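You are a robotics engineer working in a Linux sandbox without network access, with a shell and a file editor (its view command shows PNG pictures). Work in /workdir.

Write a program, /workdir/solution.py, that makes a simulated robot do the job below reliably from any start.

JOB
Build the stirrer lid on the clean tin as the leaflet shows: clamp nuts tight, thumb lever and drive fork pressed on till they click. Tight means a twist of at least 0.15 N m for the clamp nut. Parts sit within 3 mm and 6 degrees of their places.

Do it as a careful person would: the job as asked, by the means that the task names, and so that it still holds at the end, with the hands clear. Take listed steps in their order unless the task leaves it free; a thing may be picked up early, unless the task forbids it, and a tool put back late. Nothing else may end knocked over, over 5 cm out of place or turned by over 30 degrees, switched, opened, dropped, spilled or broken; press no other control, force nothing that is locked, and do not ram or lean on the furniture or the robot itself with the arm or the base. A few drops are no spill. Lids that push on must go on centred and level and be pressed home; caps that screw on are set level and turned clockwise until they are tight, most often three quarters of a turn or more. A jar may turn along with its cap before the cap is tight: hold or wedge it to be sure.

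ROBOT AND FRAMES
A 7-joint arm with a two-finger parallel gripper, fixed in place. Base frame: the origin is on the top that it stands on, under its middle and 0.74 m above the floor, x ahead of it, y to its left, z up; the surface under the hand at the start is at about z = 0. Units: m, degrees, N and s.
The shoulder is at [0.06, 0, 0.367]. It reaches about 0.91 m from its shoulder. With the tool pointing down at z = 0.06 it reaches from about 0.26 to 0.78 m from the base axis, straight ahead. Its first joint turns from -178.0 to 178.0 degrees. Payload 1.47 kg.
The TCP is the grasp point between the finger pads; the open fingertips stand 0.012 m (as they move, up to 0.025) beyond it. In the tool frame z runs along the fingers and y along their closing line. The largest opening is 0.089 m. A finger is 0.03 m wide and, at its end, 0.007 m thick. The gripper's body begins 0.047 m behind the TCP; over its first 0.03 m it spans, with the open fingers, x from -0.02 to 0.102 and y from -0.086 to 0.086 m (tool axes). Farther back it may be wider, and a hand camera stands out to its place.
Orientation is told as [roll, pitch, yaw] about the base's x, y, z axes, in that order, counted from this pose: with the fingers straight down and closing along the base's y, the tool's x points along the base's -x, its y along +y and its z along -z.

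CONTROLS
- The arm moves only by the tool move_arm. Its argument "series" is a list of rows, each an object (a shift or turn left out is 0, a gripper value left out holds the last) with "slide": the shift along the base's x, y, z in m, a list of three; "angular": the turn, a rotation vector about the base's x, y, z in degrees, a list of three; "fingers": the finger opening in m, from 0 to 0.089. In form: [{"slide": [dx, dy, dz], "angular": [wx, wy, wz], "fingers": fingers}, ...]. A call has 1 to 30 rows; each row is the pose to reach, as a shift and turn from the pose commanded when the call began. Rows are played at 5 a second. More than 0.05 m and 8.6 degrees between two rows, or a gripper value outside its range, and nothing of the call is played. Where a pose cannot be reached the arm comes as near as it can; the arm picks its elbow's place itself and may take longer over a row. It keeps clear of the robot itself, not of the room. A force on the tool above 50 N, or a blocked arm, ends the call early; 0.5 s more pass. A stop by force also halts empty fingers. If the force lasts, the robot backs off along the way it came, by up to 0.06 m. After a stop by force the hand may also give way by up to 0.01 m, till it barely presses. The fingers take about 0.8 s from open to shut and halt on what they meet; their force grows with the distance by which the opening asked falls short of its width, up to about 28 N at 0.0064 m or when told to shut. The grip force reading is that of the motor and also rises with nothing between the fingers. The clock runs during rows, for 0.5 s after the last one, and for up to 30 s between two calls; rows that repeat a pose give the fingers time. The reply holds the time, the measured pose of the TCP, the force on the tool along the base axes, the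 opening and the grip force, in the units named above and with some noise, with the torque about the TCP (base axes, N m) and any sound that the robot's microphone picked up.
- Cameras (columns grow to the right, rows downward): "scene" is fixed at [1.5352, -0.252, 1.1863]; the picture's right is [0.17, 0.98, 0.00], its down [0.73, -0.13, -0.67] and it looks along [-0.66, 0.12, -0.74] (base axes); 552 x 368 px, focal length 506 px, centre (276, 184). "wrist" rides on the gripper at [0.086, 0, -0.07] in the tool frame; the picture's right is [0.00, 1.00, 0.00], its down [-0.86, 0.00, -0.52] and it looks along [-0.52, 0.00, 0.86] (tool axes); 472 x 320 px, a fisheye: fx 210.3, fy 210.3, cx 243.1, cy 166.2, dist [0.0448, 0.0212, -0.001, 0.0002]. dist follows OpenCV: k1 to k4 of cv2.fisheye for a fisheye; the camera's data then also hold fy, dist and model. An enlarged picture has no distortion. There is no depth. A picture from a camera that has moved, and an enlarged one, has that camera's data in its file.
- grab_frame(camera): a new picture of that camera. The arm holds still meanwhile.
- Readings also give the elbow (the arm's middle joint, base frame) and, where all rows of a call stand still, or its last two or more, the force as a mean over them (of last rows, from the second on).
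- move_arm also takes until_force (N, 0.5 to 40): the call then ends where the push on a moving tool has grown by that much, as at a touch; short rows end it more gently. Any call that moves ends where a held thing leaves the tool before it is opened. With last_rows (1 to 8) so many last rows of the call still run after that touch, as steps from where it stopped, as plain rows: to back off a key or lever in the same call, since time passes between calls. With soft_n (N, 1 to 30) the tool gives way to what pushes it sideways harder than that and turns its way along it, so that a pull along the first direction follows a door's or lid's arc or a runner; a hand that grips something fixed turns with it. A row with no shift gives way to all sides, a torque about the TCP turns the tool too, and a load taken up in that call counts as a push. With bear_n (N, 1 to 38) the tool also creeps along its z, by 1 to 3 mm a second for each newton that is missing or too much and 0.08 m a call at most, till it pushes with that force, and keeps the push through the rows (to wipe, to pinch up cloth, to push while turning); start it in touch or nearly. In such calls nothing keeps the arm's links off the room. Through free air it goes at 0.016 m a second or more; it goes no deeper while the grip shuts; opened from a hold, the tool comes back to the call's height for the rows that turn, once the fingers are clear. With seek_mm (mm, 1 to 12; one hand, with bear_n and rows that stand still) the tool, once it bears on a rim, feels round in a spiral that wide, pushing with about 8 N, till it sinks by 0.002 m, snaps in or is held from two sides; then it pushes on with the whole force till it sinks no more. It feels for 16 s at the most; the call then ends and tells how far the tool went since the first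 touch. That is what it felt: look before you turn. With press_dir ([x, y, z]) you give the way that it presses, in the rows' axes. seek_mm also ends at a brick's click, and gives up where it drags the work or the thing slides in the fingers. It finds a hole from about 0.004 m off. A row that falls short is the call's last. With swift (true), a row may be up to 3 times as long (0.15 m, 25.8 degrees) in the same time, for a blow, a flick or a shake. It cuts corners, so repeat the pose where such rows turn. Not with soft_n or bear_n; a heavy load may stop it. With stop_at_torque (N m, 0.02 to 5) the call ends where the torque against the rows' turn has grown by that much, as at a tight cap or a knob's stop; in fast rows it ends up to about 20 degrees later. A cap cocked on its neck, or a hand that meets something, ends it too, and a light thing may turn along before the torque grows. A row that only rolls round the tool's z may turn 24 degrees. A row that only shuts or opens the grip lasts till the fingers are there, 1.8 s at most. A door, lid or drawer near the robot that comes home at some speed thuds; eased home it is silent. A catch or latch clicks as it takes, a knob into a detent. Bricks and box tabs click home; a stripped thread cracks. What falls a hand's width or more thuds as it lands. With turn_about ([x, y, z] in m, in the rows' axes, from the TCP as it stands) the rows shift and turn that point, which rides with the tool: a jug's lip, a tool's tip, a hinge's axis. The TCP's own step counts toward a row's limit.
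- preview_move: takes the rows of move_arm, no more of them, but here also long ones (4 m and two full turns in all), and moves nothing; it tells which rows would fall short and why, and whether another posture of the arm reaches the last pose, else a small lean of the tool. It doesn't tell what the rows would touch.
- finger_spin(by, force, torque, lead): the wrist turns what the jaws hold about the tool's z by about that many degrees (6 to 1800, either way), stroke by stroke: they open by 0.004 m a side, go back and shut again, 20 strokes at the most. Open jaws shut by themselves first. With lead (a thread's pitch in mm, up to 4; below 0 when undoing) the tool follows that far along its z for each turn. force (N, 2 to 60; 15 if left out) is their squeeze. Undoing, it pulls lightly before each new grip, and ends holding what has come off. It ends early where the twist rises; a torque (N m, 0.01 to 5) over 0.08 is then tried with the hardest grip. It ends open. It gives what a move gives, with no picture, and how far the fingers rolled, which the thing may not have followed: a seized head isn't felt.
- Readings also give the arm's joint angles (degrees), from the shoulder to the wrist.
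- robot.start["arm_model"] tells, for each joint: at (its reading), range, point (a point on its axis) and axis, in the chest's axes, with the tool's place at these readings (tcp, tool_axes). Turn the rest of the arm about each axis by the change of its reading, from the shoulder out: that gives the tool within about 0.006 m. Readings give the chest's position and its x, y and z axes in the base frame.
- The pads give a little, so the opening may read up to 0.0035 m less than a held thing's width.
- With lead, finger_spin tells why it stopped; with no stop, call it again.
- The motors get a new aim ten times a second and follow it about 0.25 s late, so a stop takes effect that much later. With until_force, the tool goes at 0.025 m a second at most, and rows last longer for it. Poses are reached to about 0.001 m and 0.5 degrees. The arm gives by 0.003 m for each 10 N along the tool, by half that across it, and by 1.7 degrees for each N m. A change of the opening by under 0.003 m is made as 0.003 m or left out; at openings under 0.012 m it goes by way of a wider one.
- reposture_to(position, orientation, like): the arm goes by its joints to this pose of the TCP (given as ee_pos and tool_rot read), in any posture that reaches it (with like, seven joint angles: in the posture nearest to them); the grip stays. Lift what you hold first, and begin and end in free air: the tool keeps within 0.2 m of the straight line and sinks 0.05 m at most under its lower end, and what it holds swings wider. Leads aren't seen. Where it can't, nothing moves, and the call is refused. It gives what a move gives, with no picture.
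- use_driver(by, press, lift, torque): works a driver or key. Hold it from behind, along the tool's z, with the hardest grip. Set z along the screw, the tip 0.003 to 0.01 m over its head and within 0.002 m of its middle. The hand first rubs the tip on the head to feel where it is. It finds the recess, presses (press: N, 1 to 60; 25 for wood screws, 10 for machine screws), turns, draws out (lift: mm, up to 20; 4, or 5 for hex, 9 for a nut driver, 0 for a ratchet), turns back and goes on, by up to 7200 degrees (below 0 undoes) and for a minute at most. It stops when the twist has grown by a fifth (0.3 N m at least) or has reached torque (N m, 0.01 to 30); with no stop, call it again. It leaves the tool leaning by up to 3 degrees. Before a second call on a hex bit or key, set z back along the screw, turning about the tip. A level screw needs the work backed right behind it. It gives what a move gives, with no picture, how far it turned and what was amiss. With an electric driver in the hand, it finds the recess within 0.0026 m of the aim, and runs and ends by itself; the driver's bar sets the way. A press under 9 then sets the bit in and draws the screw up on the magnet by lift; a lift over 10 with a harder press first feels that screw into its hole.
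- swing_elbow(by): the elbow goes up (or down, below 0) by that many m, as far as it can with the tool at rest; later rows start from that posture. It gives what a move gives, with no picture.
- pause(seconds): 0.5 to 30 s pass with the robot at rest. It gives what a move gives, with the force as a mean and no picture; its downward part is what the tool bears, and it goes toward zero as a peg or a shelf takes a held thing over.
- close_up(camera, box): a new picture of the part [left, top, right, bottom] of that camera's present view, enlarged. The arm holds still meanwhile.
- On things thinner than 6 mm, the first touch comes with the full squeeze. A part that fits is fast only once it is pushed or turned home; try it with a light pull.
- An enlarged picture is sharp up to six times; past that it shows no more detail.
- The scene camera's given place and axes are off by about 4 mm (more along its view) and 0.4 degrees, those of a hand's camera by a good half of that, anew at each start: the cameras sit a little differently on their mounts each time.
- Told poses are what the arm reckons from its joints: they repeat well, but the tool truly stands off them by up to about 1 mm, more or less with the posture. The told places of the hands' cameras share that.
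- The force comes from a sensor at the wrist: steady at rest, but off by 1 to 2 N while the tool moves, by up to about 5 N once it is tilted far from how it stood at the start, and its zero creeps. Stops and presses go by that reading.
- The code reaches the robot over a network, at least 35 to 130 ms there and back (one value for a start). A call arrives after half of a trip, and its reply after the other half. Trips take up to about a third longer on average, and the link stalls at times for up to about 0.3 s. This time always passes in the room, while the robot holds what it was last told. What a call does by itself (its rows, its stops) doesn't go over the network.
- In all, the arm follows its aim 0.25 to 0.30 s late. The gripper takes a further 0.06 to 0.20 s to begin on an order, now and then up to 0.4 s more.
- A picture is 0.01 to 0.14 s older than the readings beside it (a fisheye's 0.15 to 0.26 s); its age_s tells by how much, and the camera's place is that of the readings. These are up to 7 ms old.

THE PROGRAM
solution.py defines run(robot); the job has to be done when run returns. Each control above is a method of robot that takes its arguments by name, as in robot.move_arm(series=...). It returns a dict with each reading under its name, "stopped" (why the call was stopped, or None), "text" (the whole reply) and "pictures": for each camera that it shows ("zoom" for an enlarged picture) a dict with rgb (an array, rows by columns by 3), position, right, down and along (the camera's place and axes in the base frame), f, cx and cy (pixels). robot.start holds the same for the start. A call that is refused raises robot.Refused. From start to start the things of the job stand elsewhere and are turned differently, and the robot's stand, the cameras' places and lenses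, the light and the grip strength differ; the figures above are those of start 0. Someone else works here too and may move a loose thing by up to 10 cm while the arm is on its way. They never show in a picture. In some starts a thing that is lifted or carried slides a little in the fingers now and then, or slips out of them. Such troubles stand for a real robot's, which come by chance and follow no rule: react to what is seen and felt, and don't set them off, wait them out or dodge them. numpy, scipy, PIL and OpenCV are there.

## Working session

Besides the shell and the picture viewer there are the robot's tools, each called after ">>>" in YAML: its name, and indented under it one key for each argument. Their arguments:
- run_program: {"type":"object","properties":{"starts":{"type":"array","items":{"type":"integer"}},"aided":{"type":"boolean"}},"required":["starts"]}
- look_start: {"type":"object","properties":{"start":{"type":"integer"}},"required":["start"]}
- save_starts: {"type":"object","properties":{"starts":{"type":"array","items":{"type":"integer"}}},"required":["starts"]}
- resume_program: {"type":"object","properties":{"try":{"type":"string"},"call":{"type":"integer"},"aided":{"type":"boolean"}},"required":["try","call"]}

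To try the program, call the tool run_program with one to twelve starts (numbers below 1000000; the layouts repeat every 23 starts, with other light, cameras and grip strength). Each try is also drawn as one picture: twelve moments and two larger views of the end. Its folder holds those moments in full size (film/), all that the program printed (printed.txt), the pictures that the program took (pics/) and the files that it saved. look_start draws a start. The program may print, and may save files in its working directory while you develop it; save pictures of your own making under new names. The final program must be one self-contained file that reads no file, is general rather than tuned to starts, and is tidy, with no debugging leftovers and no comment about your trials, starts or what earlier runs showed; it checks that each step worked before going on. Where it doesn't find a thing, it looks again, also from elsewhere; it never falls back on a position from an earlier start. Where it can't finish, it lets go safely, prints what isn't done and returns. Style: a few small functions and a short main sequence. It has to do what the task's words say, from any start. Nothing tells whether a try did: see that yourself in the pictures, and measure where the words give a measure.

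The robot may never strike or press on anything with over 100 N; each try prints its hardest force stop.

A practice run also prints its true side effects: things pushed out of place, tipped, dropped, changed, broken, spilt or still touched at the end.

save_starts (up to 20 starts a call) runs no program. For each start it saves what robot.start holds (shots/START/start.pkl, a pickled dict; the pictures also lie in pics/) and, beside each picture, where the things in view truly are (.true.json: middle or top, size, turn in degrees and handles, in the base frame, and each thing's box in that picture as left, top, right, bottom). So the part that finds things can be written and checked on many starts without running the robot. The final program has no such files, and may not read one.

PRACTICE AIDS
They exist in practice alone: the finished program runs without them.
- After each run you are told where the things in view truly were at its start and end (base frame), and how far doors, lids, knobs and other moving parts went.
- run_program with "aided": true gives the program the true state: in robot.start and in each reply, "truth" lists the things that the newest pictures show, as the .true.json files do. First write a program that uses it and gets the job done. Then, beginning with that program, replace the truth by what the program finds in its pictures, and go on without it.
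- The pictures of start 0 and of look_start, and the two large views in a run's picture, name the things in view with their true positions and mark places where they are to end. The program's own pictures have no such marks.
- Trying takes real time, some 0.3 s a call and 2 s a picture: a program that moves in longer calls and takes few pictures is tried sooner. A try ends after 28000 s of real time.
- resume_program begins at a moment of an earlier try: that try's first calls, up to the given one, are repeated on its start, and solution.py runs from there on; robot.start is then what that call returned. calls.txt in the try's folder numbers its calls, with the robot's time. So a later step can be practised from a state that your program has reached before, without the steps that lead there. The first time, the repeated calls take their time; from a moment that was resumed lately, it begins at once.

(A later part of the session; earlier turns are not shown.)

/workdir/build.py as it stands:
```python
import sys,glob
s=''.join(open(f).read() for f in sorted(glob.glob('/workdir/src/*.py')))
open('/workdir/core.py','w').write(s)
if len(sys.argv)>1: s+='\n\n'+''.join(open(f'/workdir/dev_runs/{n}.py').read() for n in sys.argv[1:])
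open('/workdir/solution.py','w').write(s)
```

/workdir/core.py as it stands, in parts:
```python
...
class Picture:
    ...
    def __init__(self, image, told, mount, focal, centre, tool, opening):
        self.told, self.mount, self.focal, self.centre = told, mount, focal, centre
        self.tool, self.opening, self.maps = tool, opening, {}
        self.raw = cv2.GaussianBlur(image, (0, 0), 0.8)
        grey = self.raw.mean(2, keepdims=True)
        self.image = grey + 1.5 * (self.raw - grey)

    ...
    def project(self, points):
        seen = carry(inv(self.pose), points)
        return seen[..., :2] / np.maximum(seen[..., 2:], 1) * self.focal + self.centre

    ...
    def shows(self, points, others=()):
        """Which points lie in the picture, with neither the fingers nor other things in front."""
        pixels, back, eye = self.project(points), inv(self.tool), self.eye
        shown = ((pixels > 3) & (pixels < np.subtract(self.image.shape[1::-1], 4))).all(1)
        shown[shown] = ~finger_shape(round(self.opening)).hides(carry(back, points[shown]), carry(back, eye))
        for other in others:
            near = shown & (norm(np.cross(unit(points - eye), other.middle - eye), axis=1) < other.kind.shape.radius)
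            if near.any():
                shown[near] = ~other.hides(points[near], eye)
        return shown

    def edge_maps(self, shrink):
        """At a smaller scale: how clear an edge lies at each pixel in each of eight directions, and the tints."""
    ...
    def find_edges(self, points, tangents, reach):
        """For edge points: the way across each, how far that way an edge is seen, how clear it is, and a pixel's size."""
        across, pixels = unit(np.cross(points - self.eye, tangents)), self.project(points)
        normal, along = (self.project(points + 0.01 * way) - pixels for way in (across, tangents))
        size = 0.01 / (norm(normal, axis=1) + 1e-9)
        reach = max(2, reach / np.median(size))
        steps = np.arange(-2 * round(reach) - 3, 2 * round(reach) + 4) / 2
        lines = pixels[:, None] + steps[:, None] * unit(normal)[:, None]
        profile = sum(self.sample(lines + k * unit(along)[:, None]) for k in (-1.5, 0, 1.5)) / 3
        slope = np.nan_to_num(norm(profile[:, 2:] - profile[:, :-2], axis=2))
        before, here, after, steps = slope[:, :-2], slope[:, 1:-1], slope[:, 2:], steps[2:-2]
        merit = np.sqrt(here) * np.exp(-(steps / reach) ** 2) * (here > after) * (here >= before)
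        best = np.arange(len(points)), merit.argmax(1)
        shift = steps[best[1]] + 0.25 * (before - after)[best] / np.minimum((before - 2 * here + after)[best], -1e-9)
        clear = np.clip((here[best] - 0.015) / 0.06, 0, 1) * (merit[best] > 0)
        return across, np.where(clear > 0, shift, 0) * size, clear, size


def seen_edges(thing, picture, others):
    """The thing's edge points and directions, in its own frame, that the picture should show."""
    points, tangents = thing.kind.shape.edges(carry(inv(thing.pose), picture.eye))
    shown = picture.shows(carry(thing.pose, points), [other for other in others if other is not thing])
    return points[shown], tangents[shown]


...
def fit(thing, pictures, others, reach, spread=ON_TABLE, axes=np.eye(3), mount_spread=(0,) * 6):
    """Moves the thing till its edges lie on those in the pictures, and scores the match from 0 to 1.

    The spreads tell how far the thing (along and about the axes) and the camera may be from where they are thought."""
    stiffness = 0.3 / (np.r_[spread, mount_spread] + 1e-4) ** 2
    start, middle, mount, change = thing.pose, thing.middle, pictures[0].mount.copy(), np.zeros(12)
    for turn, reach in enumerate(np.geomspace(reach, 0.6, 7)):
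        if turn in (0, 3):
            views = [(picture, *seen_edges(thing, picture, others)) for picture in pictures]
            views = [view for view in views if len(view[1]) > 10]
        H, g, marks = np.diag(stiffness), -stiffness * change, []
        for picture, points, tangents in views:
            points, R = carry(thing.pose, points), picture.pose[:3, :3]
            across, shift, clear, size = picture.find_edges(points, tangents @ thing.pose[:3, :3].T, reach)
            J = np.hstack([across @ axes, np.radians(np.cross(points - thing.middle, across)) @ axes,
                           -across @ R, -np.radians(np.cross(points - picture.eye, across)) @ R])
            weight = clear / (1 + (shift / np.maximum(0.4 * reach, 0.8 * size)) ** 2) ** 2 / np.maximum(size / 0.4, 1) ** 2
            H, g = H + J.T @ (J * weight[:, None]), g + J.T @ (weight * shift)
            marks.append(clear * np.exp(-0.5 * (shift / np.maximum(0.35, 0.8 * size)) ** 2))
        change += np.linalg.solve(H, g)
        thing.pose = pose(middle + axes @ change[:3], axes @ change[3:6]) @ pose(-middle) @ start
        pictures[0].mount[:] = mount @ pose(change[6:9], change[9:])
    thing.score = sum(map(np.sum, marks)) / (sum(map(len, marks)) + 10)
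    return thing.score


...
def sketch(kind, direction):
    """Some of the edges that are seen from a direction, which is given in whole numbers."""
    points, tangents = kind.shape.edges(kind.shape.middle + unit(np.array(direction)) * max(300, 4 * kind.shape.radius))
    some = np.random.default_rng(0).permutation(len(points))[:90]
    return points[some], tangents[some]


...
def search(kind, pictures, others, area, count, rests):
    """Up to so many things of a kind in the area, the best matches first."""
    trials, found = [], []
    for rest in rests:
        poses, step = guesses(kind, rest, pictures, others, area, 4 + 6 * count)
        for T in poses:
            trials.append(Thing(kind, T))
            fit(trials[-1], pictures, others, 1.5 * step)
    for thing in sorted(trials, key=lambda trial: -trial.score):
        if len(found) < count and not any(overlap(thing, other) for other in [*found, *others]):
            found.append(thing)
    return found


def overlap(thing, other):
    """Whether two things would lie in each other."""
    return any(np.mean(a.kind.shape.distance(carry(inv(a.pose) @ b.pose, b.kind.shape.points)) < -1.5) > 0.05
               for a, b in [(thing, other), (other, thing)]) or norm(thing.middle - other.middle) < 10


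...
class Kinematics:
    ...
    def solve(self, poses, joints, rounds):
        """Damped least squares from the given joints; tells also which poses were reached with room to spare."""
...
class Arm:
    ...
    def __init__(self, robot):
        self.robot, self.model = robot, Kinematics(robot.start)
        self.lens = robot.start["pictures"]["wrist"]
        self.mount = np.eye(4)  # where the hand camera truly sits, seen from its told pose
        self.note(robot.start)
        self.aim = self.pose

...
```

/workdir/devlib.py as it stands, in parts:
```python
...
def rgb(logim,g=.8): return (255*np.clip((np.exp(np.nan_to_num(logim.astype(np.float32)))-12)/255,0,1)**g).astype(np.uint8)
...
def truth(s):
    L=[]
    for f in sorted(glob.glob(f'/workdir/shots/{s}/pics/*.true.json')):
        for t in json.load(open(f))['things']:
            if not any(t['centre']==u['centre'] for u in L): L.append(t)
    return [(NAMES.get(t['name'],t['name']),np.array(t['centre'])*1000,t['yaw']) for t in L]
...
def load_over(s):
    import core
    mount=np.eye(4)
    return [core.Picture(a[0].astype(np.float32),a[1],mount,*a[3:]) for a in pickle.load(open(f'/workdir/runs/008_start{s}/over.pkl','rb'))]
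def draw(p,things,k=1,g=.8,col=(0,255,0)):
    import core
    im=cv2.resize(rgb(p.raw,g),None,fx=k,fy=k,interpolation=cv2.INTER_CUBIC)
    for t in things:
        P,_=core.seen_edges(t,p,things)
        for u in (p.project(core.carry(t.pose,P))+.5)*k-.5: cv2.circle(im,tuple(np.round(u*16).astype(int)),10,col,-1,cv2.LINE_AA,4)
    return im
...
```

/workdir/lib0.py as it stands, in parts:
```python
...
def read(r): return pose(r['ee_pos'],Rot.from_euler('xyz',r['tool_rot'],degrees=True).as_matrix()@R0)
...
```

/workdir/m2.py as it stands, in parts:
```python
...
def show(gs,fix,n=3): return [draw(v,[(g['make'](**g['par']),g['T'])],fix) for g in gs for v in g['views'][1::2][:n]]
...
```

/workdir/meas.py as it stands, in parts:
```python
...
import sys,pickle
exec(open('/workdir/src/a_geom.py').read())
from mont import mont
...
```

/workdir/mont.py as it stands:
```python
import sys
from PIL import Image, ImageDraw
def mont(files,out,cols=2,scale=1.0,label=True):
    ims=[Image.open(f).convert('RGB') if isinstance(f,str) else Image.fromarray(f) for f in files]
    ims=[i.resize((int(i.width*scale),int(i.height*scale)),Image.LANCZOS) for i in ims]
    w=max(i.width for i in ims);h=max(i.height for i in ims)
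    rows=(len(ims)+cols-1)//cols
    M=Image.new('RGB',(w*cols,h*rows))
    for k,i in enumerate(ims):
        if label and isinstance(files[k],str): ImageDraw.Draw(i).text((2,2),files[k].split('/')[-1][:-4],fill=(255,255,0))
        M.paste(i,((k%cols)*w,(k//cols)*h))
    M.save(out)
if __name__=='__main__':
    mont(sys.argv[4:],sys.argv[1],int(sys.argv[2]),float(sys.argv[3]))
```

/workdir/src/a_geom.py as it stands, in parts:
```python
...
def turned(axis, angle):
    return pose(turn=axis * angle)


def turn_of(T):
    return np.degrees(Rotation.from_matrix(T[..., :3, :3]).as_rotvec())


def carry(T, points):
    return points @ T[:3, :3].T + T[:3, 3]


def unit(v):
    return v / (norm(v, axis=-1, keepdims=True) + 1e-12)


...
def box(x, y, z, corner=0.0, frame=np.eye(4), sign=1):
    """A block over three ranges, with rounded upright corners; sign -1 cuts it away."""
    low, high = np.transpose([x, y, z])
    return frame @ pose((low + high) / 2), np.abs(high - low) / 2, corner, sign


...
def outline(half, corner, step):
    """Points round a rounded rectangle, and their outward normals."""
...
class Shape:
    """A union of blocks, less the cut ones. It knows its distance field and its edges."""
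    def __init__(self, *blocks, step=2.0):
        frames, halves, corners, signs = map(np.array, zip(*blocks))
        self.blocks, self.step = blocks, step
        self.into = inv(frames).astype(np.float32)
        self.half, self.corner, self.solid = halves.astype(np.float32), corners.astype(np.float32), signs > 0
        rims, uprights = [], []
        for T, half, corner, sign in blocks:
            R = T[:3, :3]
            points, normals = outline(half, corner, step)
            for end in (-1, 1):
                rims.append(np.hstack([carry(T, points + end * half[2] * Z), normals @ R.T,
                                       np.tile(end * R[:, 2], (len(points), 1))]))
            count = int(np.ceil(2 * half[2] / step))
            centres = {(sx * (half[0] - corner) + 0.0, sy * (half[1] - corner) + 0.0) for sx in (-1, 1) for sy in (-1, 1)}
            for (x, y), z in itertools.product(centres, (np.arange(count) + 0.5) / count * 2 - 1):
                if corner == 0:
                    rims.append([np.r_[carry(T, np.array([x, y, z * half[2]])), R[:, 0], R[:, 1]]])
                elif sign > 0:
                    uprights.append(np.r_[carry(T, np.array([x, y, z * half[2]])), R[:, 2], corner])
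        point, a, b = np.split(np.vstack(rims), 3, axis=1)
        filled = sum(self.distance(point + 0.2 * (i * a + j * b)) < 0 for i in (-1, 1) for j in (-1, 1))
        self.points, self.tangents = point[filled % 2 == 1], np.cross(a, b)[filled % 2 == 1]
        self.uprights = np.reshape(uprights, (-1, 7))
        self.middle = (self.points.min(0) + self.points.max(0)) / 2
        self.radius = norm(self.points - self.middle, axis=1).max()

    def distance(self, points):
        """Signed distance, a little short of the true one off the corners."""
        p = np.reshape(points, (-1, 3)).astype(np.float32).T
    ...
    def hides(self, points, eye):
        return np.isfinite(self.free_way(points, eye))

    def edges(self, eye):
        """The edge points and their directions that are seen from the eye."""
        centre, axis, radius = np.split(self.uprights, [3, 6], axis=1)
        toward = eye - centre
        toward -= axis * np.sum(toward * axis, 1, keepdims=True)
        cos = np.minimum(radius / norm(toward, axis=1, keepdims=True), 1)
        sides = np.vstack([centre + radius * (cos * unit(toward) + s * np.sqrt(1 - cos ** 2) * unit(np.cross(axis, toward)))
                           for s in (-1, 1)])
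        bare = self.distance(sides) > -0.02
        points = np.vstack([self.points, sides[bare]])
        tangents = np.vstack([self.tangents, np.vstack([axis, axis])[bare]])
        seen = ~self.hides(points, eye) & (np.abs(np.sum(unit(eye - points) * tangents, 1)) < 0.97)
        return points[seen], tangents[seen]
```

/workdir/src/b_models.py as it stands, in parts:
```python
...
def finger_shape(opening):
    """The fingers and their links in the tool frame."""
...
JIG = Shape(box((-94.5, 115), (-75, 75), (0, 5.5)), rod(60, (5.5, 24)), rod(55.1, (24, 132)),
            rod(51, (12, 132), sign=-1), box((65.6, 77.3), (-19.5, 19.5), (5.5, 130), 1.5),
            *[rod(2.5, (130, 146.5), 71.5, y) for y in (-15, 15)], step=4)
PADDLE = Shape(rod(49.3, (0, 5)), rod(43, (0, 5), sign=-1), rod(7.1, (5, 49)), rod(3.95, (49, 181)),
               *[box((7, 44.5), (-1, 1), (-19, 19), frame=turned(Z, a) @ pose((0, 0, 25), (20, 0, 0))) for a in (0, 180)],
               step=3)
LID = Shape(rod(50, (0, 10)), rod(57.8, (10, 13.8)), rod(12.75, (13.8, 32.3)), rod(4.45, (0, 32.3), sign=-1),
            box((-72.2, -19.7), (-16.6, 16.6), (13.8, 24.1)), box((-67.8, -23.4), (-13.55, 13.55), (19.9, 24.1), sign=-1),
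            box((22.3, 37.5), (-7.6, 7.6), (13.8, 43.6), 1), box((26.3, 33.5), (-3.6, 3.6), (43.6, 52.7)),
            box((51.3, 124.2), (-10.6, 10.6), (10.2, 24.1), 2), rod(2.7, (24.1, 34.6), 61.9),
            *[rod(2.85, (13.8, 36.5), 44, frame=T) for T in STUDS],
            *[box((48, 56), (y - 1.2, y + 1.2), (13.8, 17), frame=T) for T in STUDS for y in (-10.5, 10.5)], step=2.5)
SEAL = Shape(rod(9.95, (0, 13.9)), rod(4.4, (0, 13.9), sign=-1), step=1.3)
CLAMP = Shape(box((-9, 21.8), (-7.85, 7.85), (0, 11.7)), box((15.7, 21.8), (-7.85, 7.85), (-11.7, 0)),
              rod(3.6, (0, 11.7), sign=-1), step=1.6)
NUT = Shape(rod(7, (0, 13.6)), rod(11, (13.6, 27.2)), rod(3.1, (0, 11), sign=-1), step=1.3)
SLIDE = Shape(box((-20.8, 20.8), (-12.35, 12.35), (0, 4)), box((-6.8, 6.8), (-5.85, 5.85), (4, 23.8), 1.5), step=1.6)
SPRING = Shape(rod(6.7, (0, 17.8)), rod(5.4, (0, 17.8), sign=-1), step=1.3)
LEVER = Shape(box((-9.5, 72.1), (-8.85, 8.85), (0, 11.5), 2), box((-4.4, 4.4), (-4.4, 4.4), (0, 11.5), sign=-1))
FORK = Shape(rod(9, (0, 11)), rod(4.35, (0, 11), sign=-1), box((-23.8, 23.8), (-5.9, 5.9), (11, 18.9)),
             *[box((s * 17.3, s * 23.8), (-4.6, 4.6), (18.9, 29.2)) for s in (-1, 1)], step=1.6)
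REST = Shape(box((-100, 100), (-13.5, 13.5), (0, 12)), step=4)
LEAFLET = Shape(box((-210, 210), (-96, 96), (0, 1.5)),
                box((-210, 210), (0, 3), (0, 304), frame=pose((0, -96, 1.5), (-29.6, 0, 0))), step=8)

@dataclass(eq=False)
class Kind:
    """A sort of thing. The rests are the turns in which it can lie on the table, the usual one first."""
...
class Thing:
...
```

View /workdir/tmp/o.png

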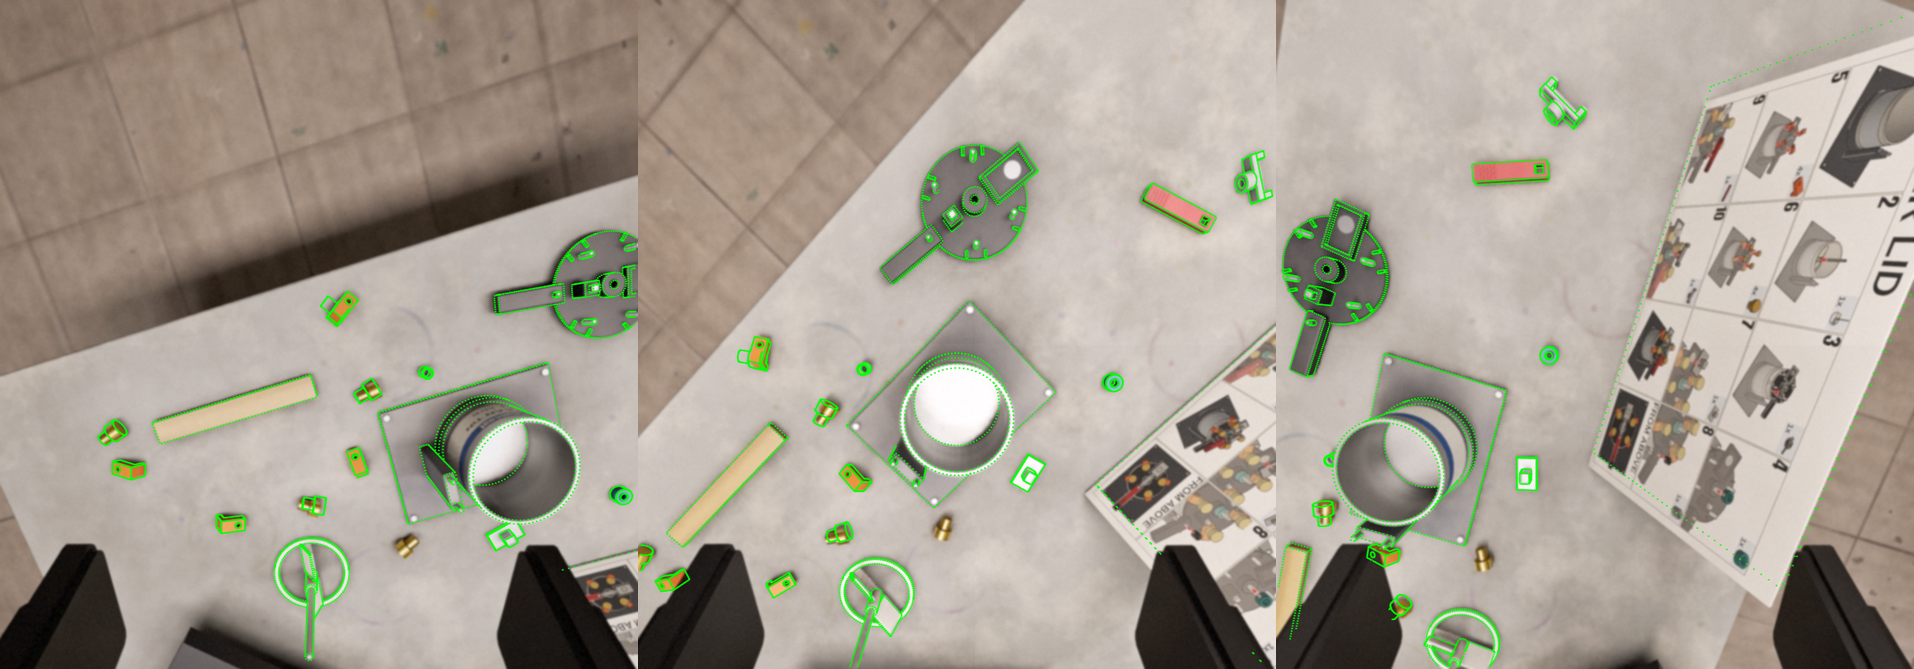

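```bash
cd /workdir && cat > tmp/t.py <<'E'
from devlib import *
from core import *
ims=[]
for s in (1,5,11,7):
    P=load_over(s);tr=truth(s);seen=set();row=[];row2=[]
    for want in ['nut','clamp','rest','lever','seal','slide','fork','spring','lid','paddle']:
        c=[c for n,c,y in tr if n==want]
        if not c: row.append(np.zeros((48,48,3),np.uint8));row2.append(row[-1]);continue
        c=c[0].copy();c[2]=min(c[2],12)
        p=min(P,key=lambda p:norm(p.project(c)-(480,560)));u,v=p.project(c).astype(int)
        t=p.edge_maps(1)[1][v-24:v+24,u-24:u+24]
        row.append(rgb(p.raw[v-24:v+24,u-24:u+24]));row2.append(np.clip(np.dstack([128+t[...,0]*120,128+t[...,1]*90,128+0*t[...,0]]),0,255).astype(np.uint8))
        m=norm(t,axis=2);m=m>.5*m.max()
        print(want,np.percentile(t[m],[10,50,90],axis=0).T.round(2).tolist(),end='; ') if want in('nut','clamp','rest','lever','seal') else 0
    print();ims+=row+row2
mont(ims,'tmp/o.png',10,3)
E
./py tmp/t.py
```

```text
nut [[0.18, 0.27, 0.32], [0.68, 0.85, 1.14]]; clamp [[0.46, 0.48, 0.66], [0.62, 0.75, 0.82]]; rest [[0.05, 0.06, 0.1], [0.09, 0.1, 0.14]]; lever [[0.61, 0.67, 0.72], [-0.05, -0.03, 0.01]]; seal [[-0.56, -0.51, -0.36], [-0.02, -0.01, 0.01]]; 
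nut [[0.15, 0.24, 0.3], [0.76, 0.99, 1.32]]; clamp [[0.44, 0.52, 0.76], [0.58, 0.67, 0.87]]; lever [[0.42, 0.44, 0.58], [-0.04, -0.03, 0.0]]; seal [[-0.93, -0.65, -0.61], [-0.04, -0.02, 0.03]]; 
nut [[0.21, 0.29, 0.35], [0.79, 1.0, 1.33]]; clamp [[0.31, 0.32, 0.76], [0.45, 0.51, 0.64]]; rest [[0.09, 0.13, 0.16], [0.12, 0.17, 0.21]]; lever [[0.29, 0.31, 0.36], [-0.03, -0.02, 0.01]]; seal [[-0.76, -0.56, -0.54], [-0.03, -0.02, 0.04]]; 
nut [[0.23, 0.33, 0.4], [0.86, 1.12, 1.4]]; clamp [[0.45, 0.48, 0.6], [0.67, 0.8, 0.86]]; rest [[0.17, 0.23, 0.27], [0.26, 0.36, 0.43]]; lever [[0.24, 0.27, 0.32], [-0.03, -0.03, 0.0]]; seal [[-0.9, -0.66, -0.57], [-0.03, 0.0, 0.08]]; 
```

View /workdir/tmp/o.png

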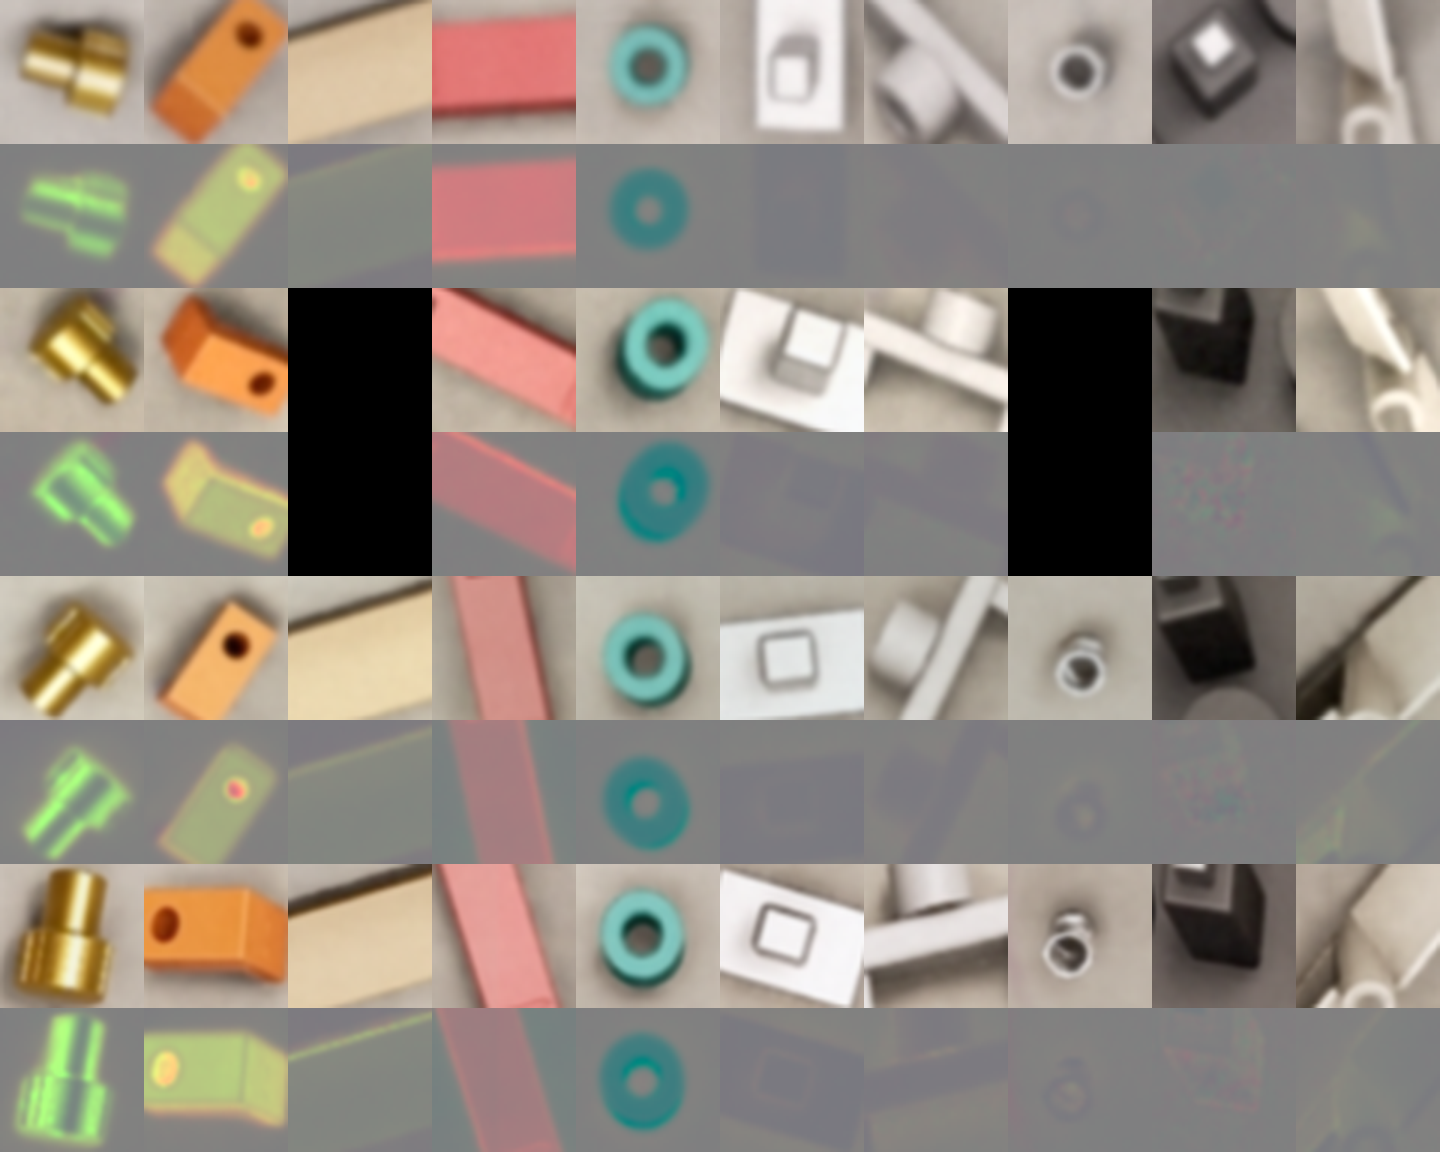

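```bash
cd /workdir && cat > src/c_vision.py <<'E'


# ---------------------------------------------------------------- seeing

@dataclass
class Camera:
    """What is learnt about the hand camera: its true pose seen from the told one, and the tint of the table."""
    mount: np.ndarray = field(default_factory=pose)
    white: np.ndarray = field(default_factory=lambda: np.zeros(2, np.float32))


class Picture:
    """A flat picture from the hand camera; its channels are brightness, red over green and green over blue, as logarithms."""

    def __init__(self, logs, told, camera, focal, centre, tool, opening):
        self.told, self.camera, self.focal, self.centre = told, camera, focal, centre
        self.tool, self.opening, self.maps = tool, opening, {}
        logs = cv2.GaussianBlur(logs, (0, 0), 0.8)
        self.image = np.dstack([logs.mean(2), -np.diff(logs, axis=2)])

    @property
    def pose(self):
        return self.told @ self.camera.mount

    @property
    def eye(self):
        return self.pose[:3, 3]

    def project(self, points):
        seen = carry(inv(self.pose), points)
        return seen[..., :2] / np.maximum(seen[..., 2:], 1) * self.focal + self.centre

    def sample(self, pixels):
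        """The colours at a table of pixels, with the table as white; not a number outside."""
        colours = cv2.remap(self.image, pixels.astype(np.float32), None, cv2.INTER_LINEAR, borderValue=(np.nan,) * 3)
        return colours - np.r_[np.float32(0), self.camera.white]

    def frames(self, points):
        pixels = self.project(points)
        return ((pixels > 3) & (pixels < np.subtract(self.image.shape[1::-1], 4))).all(1)

    def shows(self, points, others):
        """Which points lie in the picture, with neither the fingers nor other things in front."""
        shown, back, eye = self.frames(points), inv(self.tool), self.eye
        shown[shown] = ~finger_shape(round(self.opening)).hides(carry(back, points[shown]), carry(back, eye))
        for other in others:
            near = shown & (norm(np.cross(unit(points - eye), other.middle - eye), axis=1) < other.kind.shape.radius)
            if near.any():
                shown[near] = ~other.hides(points[near], eye)
        return shown

    def clues(self, kind, shrink):
        """At a smaller scale: eight maps of how clear an edge lies in each direction, and one of the kind's paint."""
        if self.maps.get("of") != (kind, shrink):
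            small = cv2.resize(self.image, None, fx=1 / shrink, fy=1 / shrink, interpolation=cv2.INTER_AREA)
            small[..., 1:] -= self.camera.white
            dy, dx = np.nan_to_num(np.gradient(kind.contrast(small), axis=(0, 1)))
            xx, xy, yy = (cv2.GaussianBlur((a * b).sum(2), (0, 0), 0.8) for a, b in [(dx, dx), (dx, dy), (dy, dy)])
            maps = [np.maximum((xx - yy) * np.cos(a) + 2 * xy * np.sin(a), 0) / (xx + yy + 0.03 ** 2)
                    for a in np.arange(8, dtype=np.float32) * np.pi / 4]
            self.maps = {"of": (kind, shrink), "clues": np.array([*(cv2.GaussianBlur(m * m, (0, 0), 0.8) for m in maps), kind.paint(small)])}
        return self.maps["clues"]

    def find_edges(self, kind, points, tangents, reach):
        """For edge points: the way across each, how far that way an edge is seen, how clear it is, and a pixel's size."""
        across, pixels = unit(np.cross(points - self.eye, tangents)), self.project(points)
        normal, along = (self.project(points + 0.01 * way) - pixels for way in (across, tangents))
        size = 0.01 / (norm(normal, axis=1) + 1e-9)
        reach = max(2, reach / np.median(size))
        steps = np.arange(-2 * round(reach) - 3, 2 * round(reach) + 4) / 2
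        lines = pixels[:, None] + steps[:, None] * unit(normal)[:, None]
        profile = kind.contrast(sum(self.sample(lines + k * unit(along)[:, None]) for k in (-1.5, 0, 1.5)) / 3)
        slope = np.nan_to_num(norm(profile[:, 2:] - profile[:, :-2], axis=2))
        before, here, after, steps = slope[:, :-2], slope[:, 1:-1], slope[:, 2:], steps[2:-2]
        merit = np.sqrt(here) * np.exp(-(steps / reach) ** 2) * (here > after) * (here >= before)
        best = np.arange(len(points)), merit.argmax(1)
        shift = steps[best[1]] + 0.25 * (before - after)[best] / np.minimum((before - 2 * here + after)[best], -1e-9)
        clear = np.clip((here[best] - 0.02) / 0.06, 0, 1) * (merit[best] > 0)
        return across, np.where(clear > 0, shift, 0) * size, clear, size


def seen_edges(thing, picture, others):
    """The thing's edge points and directions, in its own frame, that the picture should show."""
    if not picture.frames(carry(thing.pose, thing.kind.shape.points)).any():
        return np.zeros((2, 0, 3))
    points, tangents = thing.kind.shape.edges(carry(inv(thing.pose), picture.eye))
    shown = picture.shows(carry(thing.pose, points), [other for other in others if other is not thing])
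    return points[shown], tangents[shown]


def painted(thing, pictures, others):
    """How much of the thing's outline is filled with its colour."""
    core, marks = carry(thing.pose, thing.kind.shape.core), [[0.5]]
    for picture in pictures:
        points = core[picture.shows(core, [other for other in others if other is not thing])]
        if len(points):
            marks.append(thing.kind.paint(picture.sample(picture.project(points)[None]))[0])
    return np.concatenate(marks).mean()


ON_TABLE = (20, 20, 0.5, 0.2, 0.2, 20)


def fit(thing, pictures, others, reach, spread=ON_TABLE, axes=np.eye(3), mount_spread=(0,) * 6):
    """Moves the thing till its edges lie on those in the pictures, and scores the match from 0 to 1.

    The spreads tell how far the thing (along and about the axes) and the camera may be from where they are thought."""
    stiffness, camera = 0.1 / (np.r_[spread, mount_spread] + 1e-4) ** 2, pictures[0].camera
    start, middle, mount, change = thing.pose, thing.middle, camera.mount, np.zeros(12)
    for turn, reach in enumerate(np.geomspace(reach, 0.6, 8)):
        if turn in (0, 4):
            views = [(picture, *seen_edges(thing, picture, others)) for picture in pictures]
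            views = [view for view in views if len(view[1]) > 10]
        H, g, marks = np.diag(stiffness), -stiffness * change, []
        for picture, points, tangents in views:
            points, R = carry(thing.pose, points), picture.pose[:3, :3]
            across, shift, clear, size = picture.find_edges(thing.kind, points, tangents @ thing.pose[:3, :3].T, reach)
            J = np.hstack([across @ axes, np.radians(np.cross(points - thing.middle, across)) @ axes,
                           -across @ R, -np.radians(np.cross(points - picture.eye, across)) @ R])
            weight = clear / (1 + (shift / np.maximum(0.5 * reach, size)) ** 2) ** 2 / np.maximum(size / 0.4, 1) ** 2
            weight *= min(1, 30 / len(points))
            H, g = H + J.T @ (J * weight[:, None]), g + J.T @ (weight * shift)
            marks.append(clear * np.exp(-0.5 * (shift / np.maximum(0.35, 0.8 * size)) ** 2))
        change += np.linalg.solve(H, g)
        thing.pose = pose(middle + axes @ change[:3], axes @ change[3:6]) @ pose(-middle) @ start
        camera.mount = mount @ pose(change[6:9], change[9:])
    thing.score = sum(map(np.sum, marks)) / (sum(map(len, marks)) + 10) * painted(thing, [view[0] for view in views], others)
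    return thing.score


@lru_cache(None)
def sketch(shape, direction):
    """Some of the edges that are seen from a direction, which is given in whole numbers."""
    points, tangents = shape.edges(shape.middle + unit(np.array(direction) + 0.01) * max(300, 4 * shape.radius))
    some = np.random.default_rng(0).permutation(len(points))[:80]
    return points[some], tangents[some]


def sweep(kind, turns, spots, picture, shrink):
    """How well the picture matches such a thing at each of some neighbouring spots in each of the turns."""
    maps, back, spot, core = picture.clues(kind, shrink), inv(picture.pose), spots.mean(0), kind.shape.core[:24]
    shifts, scores = np.float32((spots - spot) @ back[:3, :3].T).T[..., None], []
    for T in pose(spot) @ turns:
        points, tangents = sketch(kind.shape, tuple(np.round(4 * unit(carry(inv(T), picture.eye) - kind.shape.middle))))
        along = np.subtract(*picture.project(carry(T, np.array([points + tangents, points]))))
        layers = np.r_[np.round(np.arctan2(along[:, 1], along[:, 0]) / np.pi * 8 + 4).astype(int) % 8, [8] * len(core)]
        x, y, z = shifts + np.float32(carry(back @ T, np.vstack([points, core]))).T[:, None]
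        u, v = ((a * np.float32(picture.focal / shrink) / np.maximum(z, 1) + np.float32((c + 0.5) / shrink)).astype(int)
                for a, c in zip((x, y), picture.centre))
        inside = (u >= 0) & (u < maps.shape[2]) & (v >= 0) & (v < maps.shape[1])
        marks = np.where(inside, maps[layers, v * inside, u * inside], np.where(layers < 8, 0.1, 0.8))
        scores.append(marks[:, :len(points)].mean(1) * marks[:, len(points):].mean(1) ** 2)
    return np.transpose(scores)


def guesses(kind, rest, pictures, others, area, count):
    """The likeliest poses of such a thing at rest in a level area given by two corners, and how far off they may be."""
    low, high = np.array(area, float)
    girth = norm(carry(rest, kind.shape.points)[:, :2], axis=1).max()
    step = max(2, girth / 13)
    spots = np.stack(np.meshgrid(*map(np.arange, low[:2], high[:2], (step, step)), low[2]), -1).reshape(-1, 3)
    lift = Z * min(carry(rest, kind.shape.middle)[2], 25)
    yaws = np.arange(0, 360 / (kind.fold if abs(rest[2, 2]) > 0.99 else 1), 7.5)
    turns = np.array([turned(Z, yaw) @ rest for yaw in yaws])
    scales = [picture.focal / norm((low + high) / 2 - picture.eye) for picture in pictures]
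    shrinks, likely = [max(1, round(step * scale / 2.6)) for scale in scales], []
    for picture, scale, shrink in zip(pictures, scales, shrinks):
        maps, window = picture.clues(kind, shrink), round(girth * scale / shrink)
        busy = (cv2.blur(maps[:8].max(0), (2 * window, 2 * window)) > 0.08) & (cv2.blur(maps[8], (window, window)) > 0.3)
        likely.append(picture.frames(spots + lift))
        u, v = (picture.project(spots[likely[-1]] + lift) / shrink - 0.5).astype(int).T
        likely[-1][likely[-1]] = busy[v, u]
    spots, likely = spots[np.any(likely, 0)], np.array(likely)[:, np.any(likely, 0)]
    shown = np.array([picture.shows(spots + lift, others) for picture in pictures])
    keep = (likely & shown).sum(0) > 0.6 * shown.sum(0)
    spots, shown = spots[keep], shown[:, keep]
    scores, cells = np.zeros((len(spots), len(turns))), np.floor(spots[:, :2] / max(80, 3 * girth)) @ (1000, 1)
    for (picture, shrink, here), cell in itertools.product(zip(pictures, shrinks, shown), np.unique(cells)):
        if (group := here & (cells == cell)).any():
            scores[group] += sweep(kind, turns, spots[group], picture, shrink)
    scores /= shown.sum(0)[:, None] + 0.3
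    best = []
    while len(best) < count and scores.max(initial=0) > 0.02:
        spot, turn = np.unravel_index(scores.argmax(), scores.shape)
        best.append(pose(spots[spot]) @ turns[turn])
        scores[np.ix_(norm(spots - spots[spot], axis=1) < 4 * step, np.cos(np.radians(yaws - yaws[turn])) > 0.8)] = 0
        scores[norm(spots - spots[spot], axis=1) < girth] *= 0.8
    return best, step


def overlap(thing, other):
    """Whether two things would lie in each other."""
    return any(np.mean(a.kind.shape.distance(carry(inv(a.pose) @ b.pose, b.kind.shape.core)) < 0) > 0.1
               for a, b in [(thing, other), (other, thing)])


def search(kind, pictures, others, area, count, rests):
    """Up to so many things of a kind in the area, the best matches first."""
    trials, found = [], []
    for rest in rests:
        poses, step = guesses(kind, rest, pictures, others, area, 2 + 3 * count)
        for T in poses:
            trials.append(Thing(kind, T))
            fit(trials[-1], pictures, others, 1.3 * step)
    for picture in pictures:
        picture.maps = {}
    for thing in sorted(trials, key=lambda trial: -trial.score):
        if len(found) < count and not any(overlap(thing, other) for other in [*found, *others]):
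            found.append(thing)
    return found


def learn_white(jig, pictures):
    """Takes the table round the jig as white."""
    ring = carry(jig.pose, outline(np.array([140, 110]), 60, 5)[0])
    tints = [picture.sample(picture.project(ring)[None])[0, picture.shows(ring, [jig]), 1:] for picture in pictures]
    pictures[0].camera.white += np.nanmedian(np.vstack(tints), 0)
E
python - <<'E'
s=open('/workdir/src/a_geom.py').read()
s=s.replace('''        self.radius = norm(self.points - self.middle, axis=1).max()
''','''        self.radius = norm(self.points - self.middle, axis=1).max()
        cloud = np.random.default_rng(0).uniform(self.points.min(0), self.points.max(0), (3000, 3))
        self.core = cloud[self.distance(cloud) < -0.5][:60]
''').replace("radius / norm(toward, axis=1, keepdims=True), 1)","radius / (norm(toward, axis=1, keepdims=True) + 1e-9), 1)")
open('/workdir/src/a_geom.py','w').write(s)
s=open('/workdir/src/b_models.py').read()
a=s.index('LEAFLET =');b=s.index('@dataclass(eq=False)\nclass Thing')
s=s[:a]+'''PAGE = pose((0, -96, 1.5), (-29.6, 0, 0))
LEAFLET = Shape(box((-210, 210), (-96, 96), (0, 1.5)), box((-210, 210), (0, 3), (0, 304), frame=PAGE),
                *[box((x + 0.8, x + 99.7), (-0.5, 0), (z + 0.8, z + 79.2), frame=PAGE)
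                  for x in (-201, -100.5, 0, 100.5) for z in (9, 89, 169)], step=10)


@dataclass(eq=False)
class Kind:
    """A sort of thing. The rests are the turns in which it can lie on the table, the usual one first."""
    name: str
    shape: Shape
    hue: float = None  # the angle of its tint from red toward yellow; grey things have none
    rests: list = field(default_factory=lambda: [(0, 0, 0)])
    fold: int = 1  # how often in a turn about its z it looks the same
    count: int = 1
    shiny: bool = False

    def __post_init__(self):
        turns = [pose(turn=turn) for turn in self.rests]
        spans = [carry(T, self.shape.points) for T in turns]
        self.rests = [pose(-(p.min(0) + p.max(0) * (1, 1, 0)) * (0.5, 0.5, 1)) @ T for T, p in zip(turns, spans)]

    def contrast(self, colours):
        """The channels in which its edges show best."""
        if self.shiny:
            return np.dstack([0.4 * colours[..., 0], np.tanh(colours[..., 1:] / 0.7)])
        return colours * np.float32([1.7, 1.3, 1.3])

    def paint(self, colours):
        """How well each colour suits it, from 0 to 1."""
        red, yellow = np.moveaxis(np.nan_to_num(colours[..., 1:]), -1, 0)
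        strength = np.hypot(red, yellow)
        if self.hue is None:
            return np.clip((0.45 - strength) / 0.25, 0, 1)
        off = np.abs((np.degrees(np.arctan2(yellow, red)) - self.hue + 180) % 360 - 180)
        return np.clip((strength - 0.12) / 0.15, 0, 1) * np.clip((22 - off) / 10, 0, 1)


ROUND = 24
KINDS = {kind.name: kind for kind in [
    Kind("jig", JIG),
    Kind("leaflet", LEAFLET),
    Kind("lid", LID),
    Kind("clamp rest", REST, 58, fold=2),
    Kind("paddle", PADDLE, fold=2),
    Kind("lever", LEVER, -3),
    Kind("seal", SEAL, 180, fold=ROUND),
    Kind("clamp", CLAMP, 48, [(0, -26, 0)], count=4),
    Kind("nut", NUT, 78, [(0, -90, 0)], ROUND, 4, shiny=True),
    Kind("slide", SLIDE, fold=2),
    Kind("fork", FORK, None, [(100.5, 0, 0)], 2),
    Kind("spring", SPRING, fold=ROUND)]}


'''+s[b:]
open('/workdir/src/b_models.py','w').write(s)
s=open('/workdir/src/d_arm.py').read()
s=s.replace("        self.mount = np.eye(4)  # where the hand camera truly sits, seen from its told pose\n","        self.camera = Camera()\n").replace("told, self.mount,","told, self.camera,")
open('/workdir/src/d_arm.py','w').write(s)
s=open('/workdir/devlib.py').read()
s=s.replace("mount=np.eye(4)","mount=core.Camera()").replace("rgb(p.raw,g)","rgb(logs(p),g)")
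s+='''
def logs(p):
    m,a,b=np.moveaxis(p.image,-1,0);G=m-(a-b)/3
    return np.dstack([G+a,G,G-b])
'''
open('/workdir/devlib.py','w').write(s)
E
cat > tmp/t.py <<'E'
from devlib import *
from core import *
for s in map(int,sys.argv[1:]):
    P=load_over(s);things=[];tr=truth(s);out=[];t0=time.time();line=f'{s}: '
    P[0].camera.white+=np.nanmedian(P[2].image[300:,:,1:],(0,1))
    for name,kind in KINDS.items():
        t=time.time()
        f=search(kind,P,things,[(100,-750,0),(980,650,0)],kind.count+1,kind.rests[:1])
        line+=f'{name} {time.time()-t:.0f}s'
        for k,th in enumerate(f):
            d=min([norm(c[:2]-th.middle[:2]) for n,c,y in tr if n==name.split()[-1]] or [-1])
            line+=(f' {th.score*100:.0f}'+(f'(d{d:.0f})' if d>3.5 else '') if k<kind.count else f' /{th.score*100:.0f}')
        line+='; '
        things+=f[:kind.count]
        if name=='jig':
            learn_white(things[0],P)
            fit(things[0],P,[],4,(20,20,.3,.1,.1,20),mount_spread=(2,2,2,.25,.25,.25));line+=f'{P[0].camera.mount[:3,3].round(1)}{turn_of(P[0].camera.mount).round(2)}{things[0].pose[:3,3].round(1)} '
    print(line,flush=True)
    mont([draw(p,things) for p in P[1:4]],f'tmp/o{s}.png',3,.66)
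E
python build.py && (./py tmp/t.py 0 1 2 3 4 5 > tmp/a.txt & ./py tmp/t.py 6 7 8 9 10 11 > tmp/b.txt; wait; cat tmp/a.txt tmp/b.txt)
```

```text
0: jig 5s 48 /17; [-0.7 -1.4  0.3][0.06 0.07 0.12][ 528.1 -106.4    1.1] leaflet 3s 22 /13; lid 7s 63(d4) /16; clamp rest 0s 14(d180) /4; paddle 11s 53; lever 1s 72(d4); seal 1s 74; clamp 4s 74 68 64 64 /17; nut 3s 49 49 48 40; slide 17s 58 /35; fork 28s 50(d4) /34; spring 3s 49 /36; 
1: jig 4s 46 /11; [ 0.9  1.1 -1.5][ 0.08 -0.03 -0.14][ 4.953e+02 -4.000e-01 -2.000e+00] leaflet 2s 21 /10; lid 5s 54 /13; clamp rest 0s 12(d202); paddle 8s 49 /23; lever 1s 72; seal 1s 62; clamp 3s 54 51 49 48 /22; nut 2s 45 40 32 29 /12; slide 15s 57 /26; fork 23s 47 /32; spring 3s 36 /24; 
2: jig 4s 38 /16; [ 0.7 -0.9 -0.2][ 0.08 -0.28 -0.17][532.4 -37.6   0.8] leaflet 2s 26 /12; lid 5s 40 /14; clamp rest 0s 15(d182); paddle 7s 53 /27; lever 1s 55; seal 1s 61; clamp 3s 46 45 37 35 /22; nut 2s 47 47 35 32; slide 14s 52 /30; fork 21s 53 /22; spring 3s 49 /26; 
3: jig 4s 48 /14; [ 0.9  2.  -1.4][ 0.15 -0.11 -0.16][ 529.1 -108.6   -0.8] leaflet 2s 17 /10; lid 6s 56 /15; clamp rest 0s; paddle 8s 55; lever 1s 72(d4); seal 1s 63; clamp 3s 61 56 55 51 /12; nut 2s 39 38 38 34; slide 16s 56 /37; fork 27s 43 /29; spring 3s 38 /31; 
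4: jig 4s 53 /25; [-0.4  0.6  0.1][ 0.08 -0.11  0.04][ 5.669e+02 -1.417e+02  1.000e-01] leaflet 2s 13 /9; lid 6s 64 /12; clamp rest 0s 27(d161) /7; paddle 8s 70 /19; lever 1s 82; seal 1s 80; clamp 5s 70 69 67 65 /28; nut 2s 57 56 45 42; slide 14s 65 /31; fork 24s 49 /22; spring 3s 54 /39; 
5: jig 4s 37 /22; [-1.2  0.3  0.1][-0.04 -0.04  0.16][565.5 -72.4   0. ] leaflet 2s 13(d110) /12; lid 6s 51 /15; clamp rest 0s 7; paddle 8s 47; lever 1s 42; seal 1s 65; clamp 3s 57 51(d4) 46 42 /15; nut 3s 35 33 33(d4) 32 /8; slide 17s 58 /30; fork 26s 44 /32; spring 3s 30 /25; 
6: jig 5s 47 /13; [ 0.1 -0.2  0.4][0.11 0.04 0.  ][493.2   1.6   0.8] leaflet 3s 27 /9; lid 7s 61(d4) /12; clamp rest 0s; paddle 10s 63 /13; lever 1s 78(d4); seal 1s 77; clamp 3s 78 75 73 72 /10; nut 3s 59 55(d4) 54 48 /18; slide 16s 63 /31; fork 23s 59 /26; spring 3s 57 /44; 
7: jig 4s 37 /20; [ 1.7 -0.1  0.5][ 0.12 -0.01 -0.25][ 566.1 -141.     1.6] leaflet 2s 20 /19; lid 5s 59 /16; clamp rest 0s 26(d134) /7; paddle 7s 67; lever 1s 76; seal 1s 68; clamp 5s 71 68 67 66 /27; nut 2s 55 49 48 42 /12; slide 15s 62 /42; fork 24s 55 /27; spring 3s 58 /38; 
8: jig 3s 57 /18; [ 0.3 -0.1  0.8][ 0.01  0.01 -0.04][529.9 -33.4   1.4] leaflet 2s 20(d341) /19; lid 5s 36(d52) /18; clamp rest 0s 11; paddle 7s 66 /13; lever 1s 74; seal 1s 68; clamp 3s 78 77 74 70 /12; nut 2s 58 57 52 52 /16; slide 14s 66 /29; fork 23s 62 /26; spring 3s 55 /35; 
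9: jig 3s 46 /16; [-0.3  0.2  3.3][0.03 0.08 0.07][493.7   4.1   1.5] leaflet 2s 25 /22; lid 5s 58(d4) /14; clamp rest 0s 27(d198); paddle 7s 48(d4); lever 1s 73; seal 1s 66(d4); clamp 3s 62(d4) 60(d4) 59(d4) 58 /21; nut 2s 45(d4) 44 44(d5) 43(d5) /21; slide 14s 66(d5) /26; fork 25s 61(d5) /34; spring 3s 50(d398) /49; 
10: jig 4s 48 /17; [-0.5  0.7 -0.9][0.2  0.11 0.1 ][ 424.2 -212.6    0.7] leaflet 2s 22 /19; lid 5s 65 /13; clamp rest 0s 9 /3; paddle 6s 62; lever 1s 80; seal 1s 75; clamp 2s 82 74 73 67; nut 2s 50 47 46 40 /13; slide 13s 64; fork 23s 61 /36; spring 3s 57 /24; 
11: jig 4s 49 /17; [-0.4 -0.3  3.7][-0.1   0.05  0.07][561.8 -69.9   1.5] leaflet 2s 30 /10; lid 6s 62(d6) /13; clamp rest 0s 22(d159) /1; paddle 9s 48(d4) /19; lever 1s 65; seal 1s 73(d5); clamp 4s 73(d4) 60(d4) 54(d4) 49 /33; nut 2s 47(d4) 45(d4) 45 43 /19; slide 16s 60(d5) /27; fork 24s 57(d6) /41; spring 3s 50(d4) /43; 
```

```bash
cd /workdir && ./py -c "
from devlib import *
mont(['tmp/o8.png','tmp/o5.png','tmp/o9.png'],'tmp/o.png',1,.85)"
```

```text
(no output)
```

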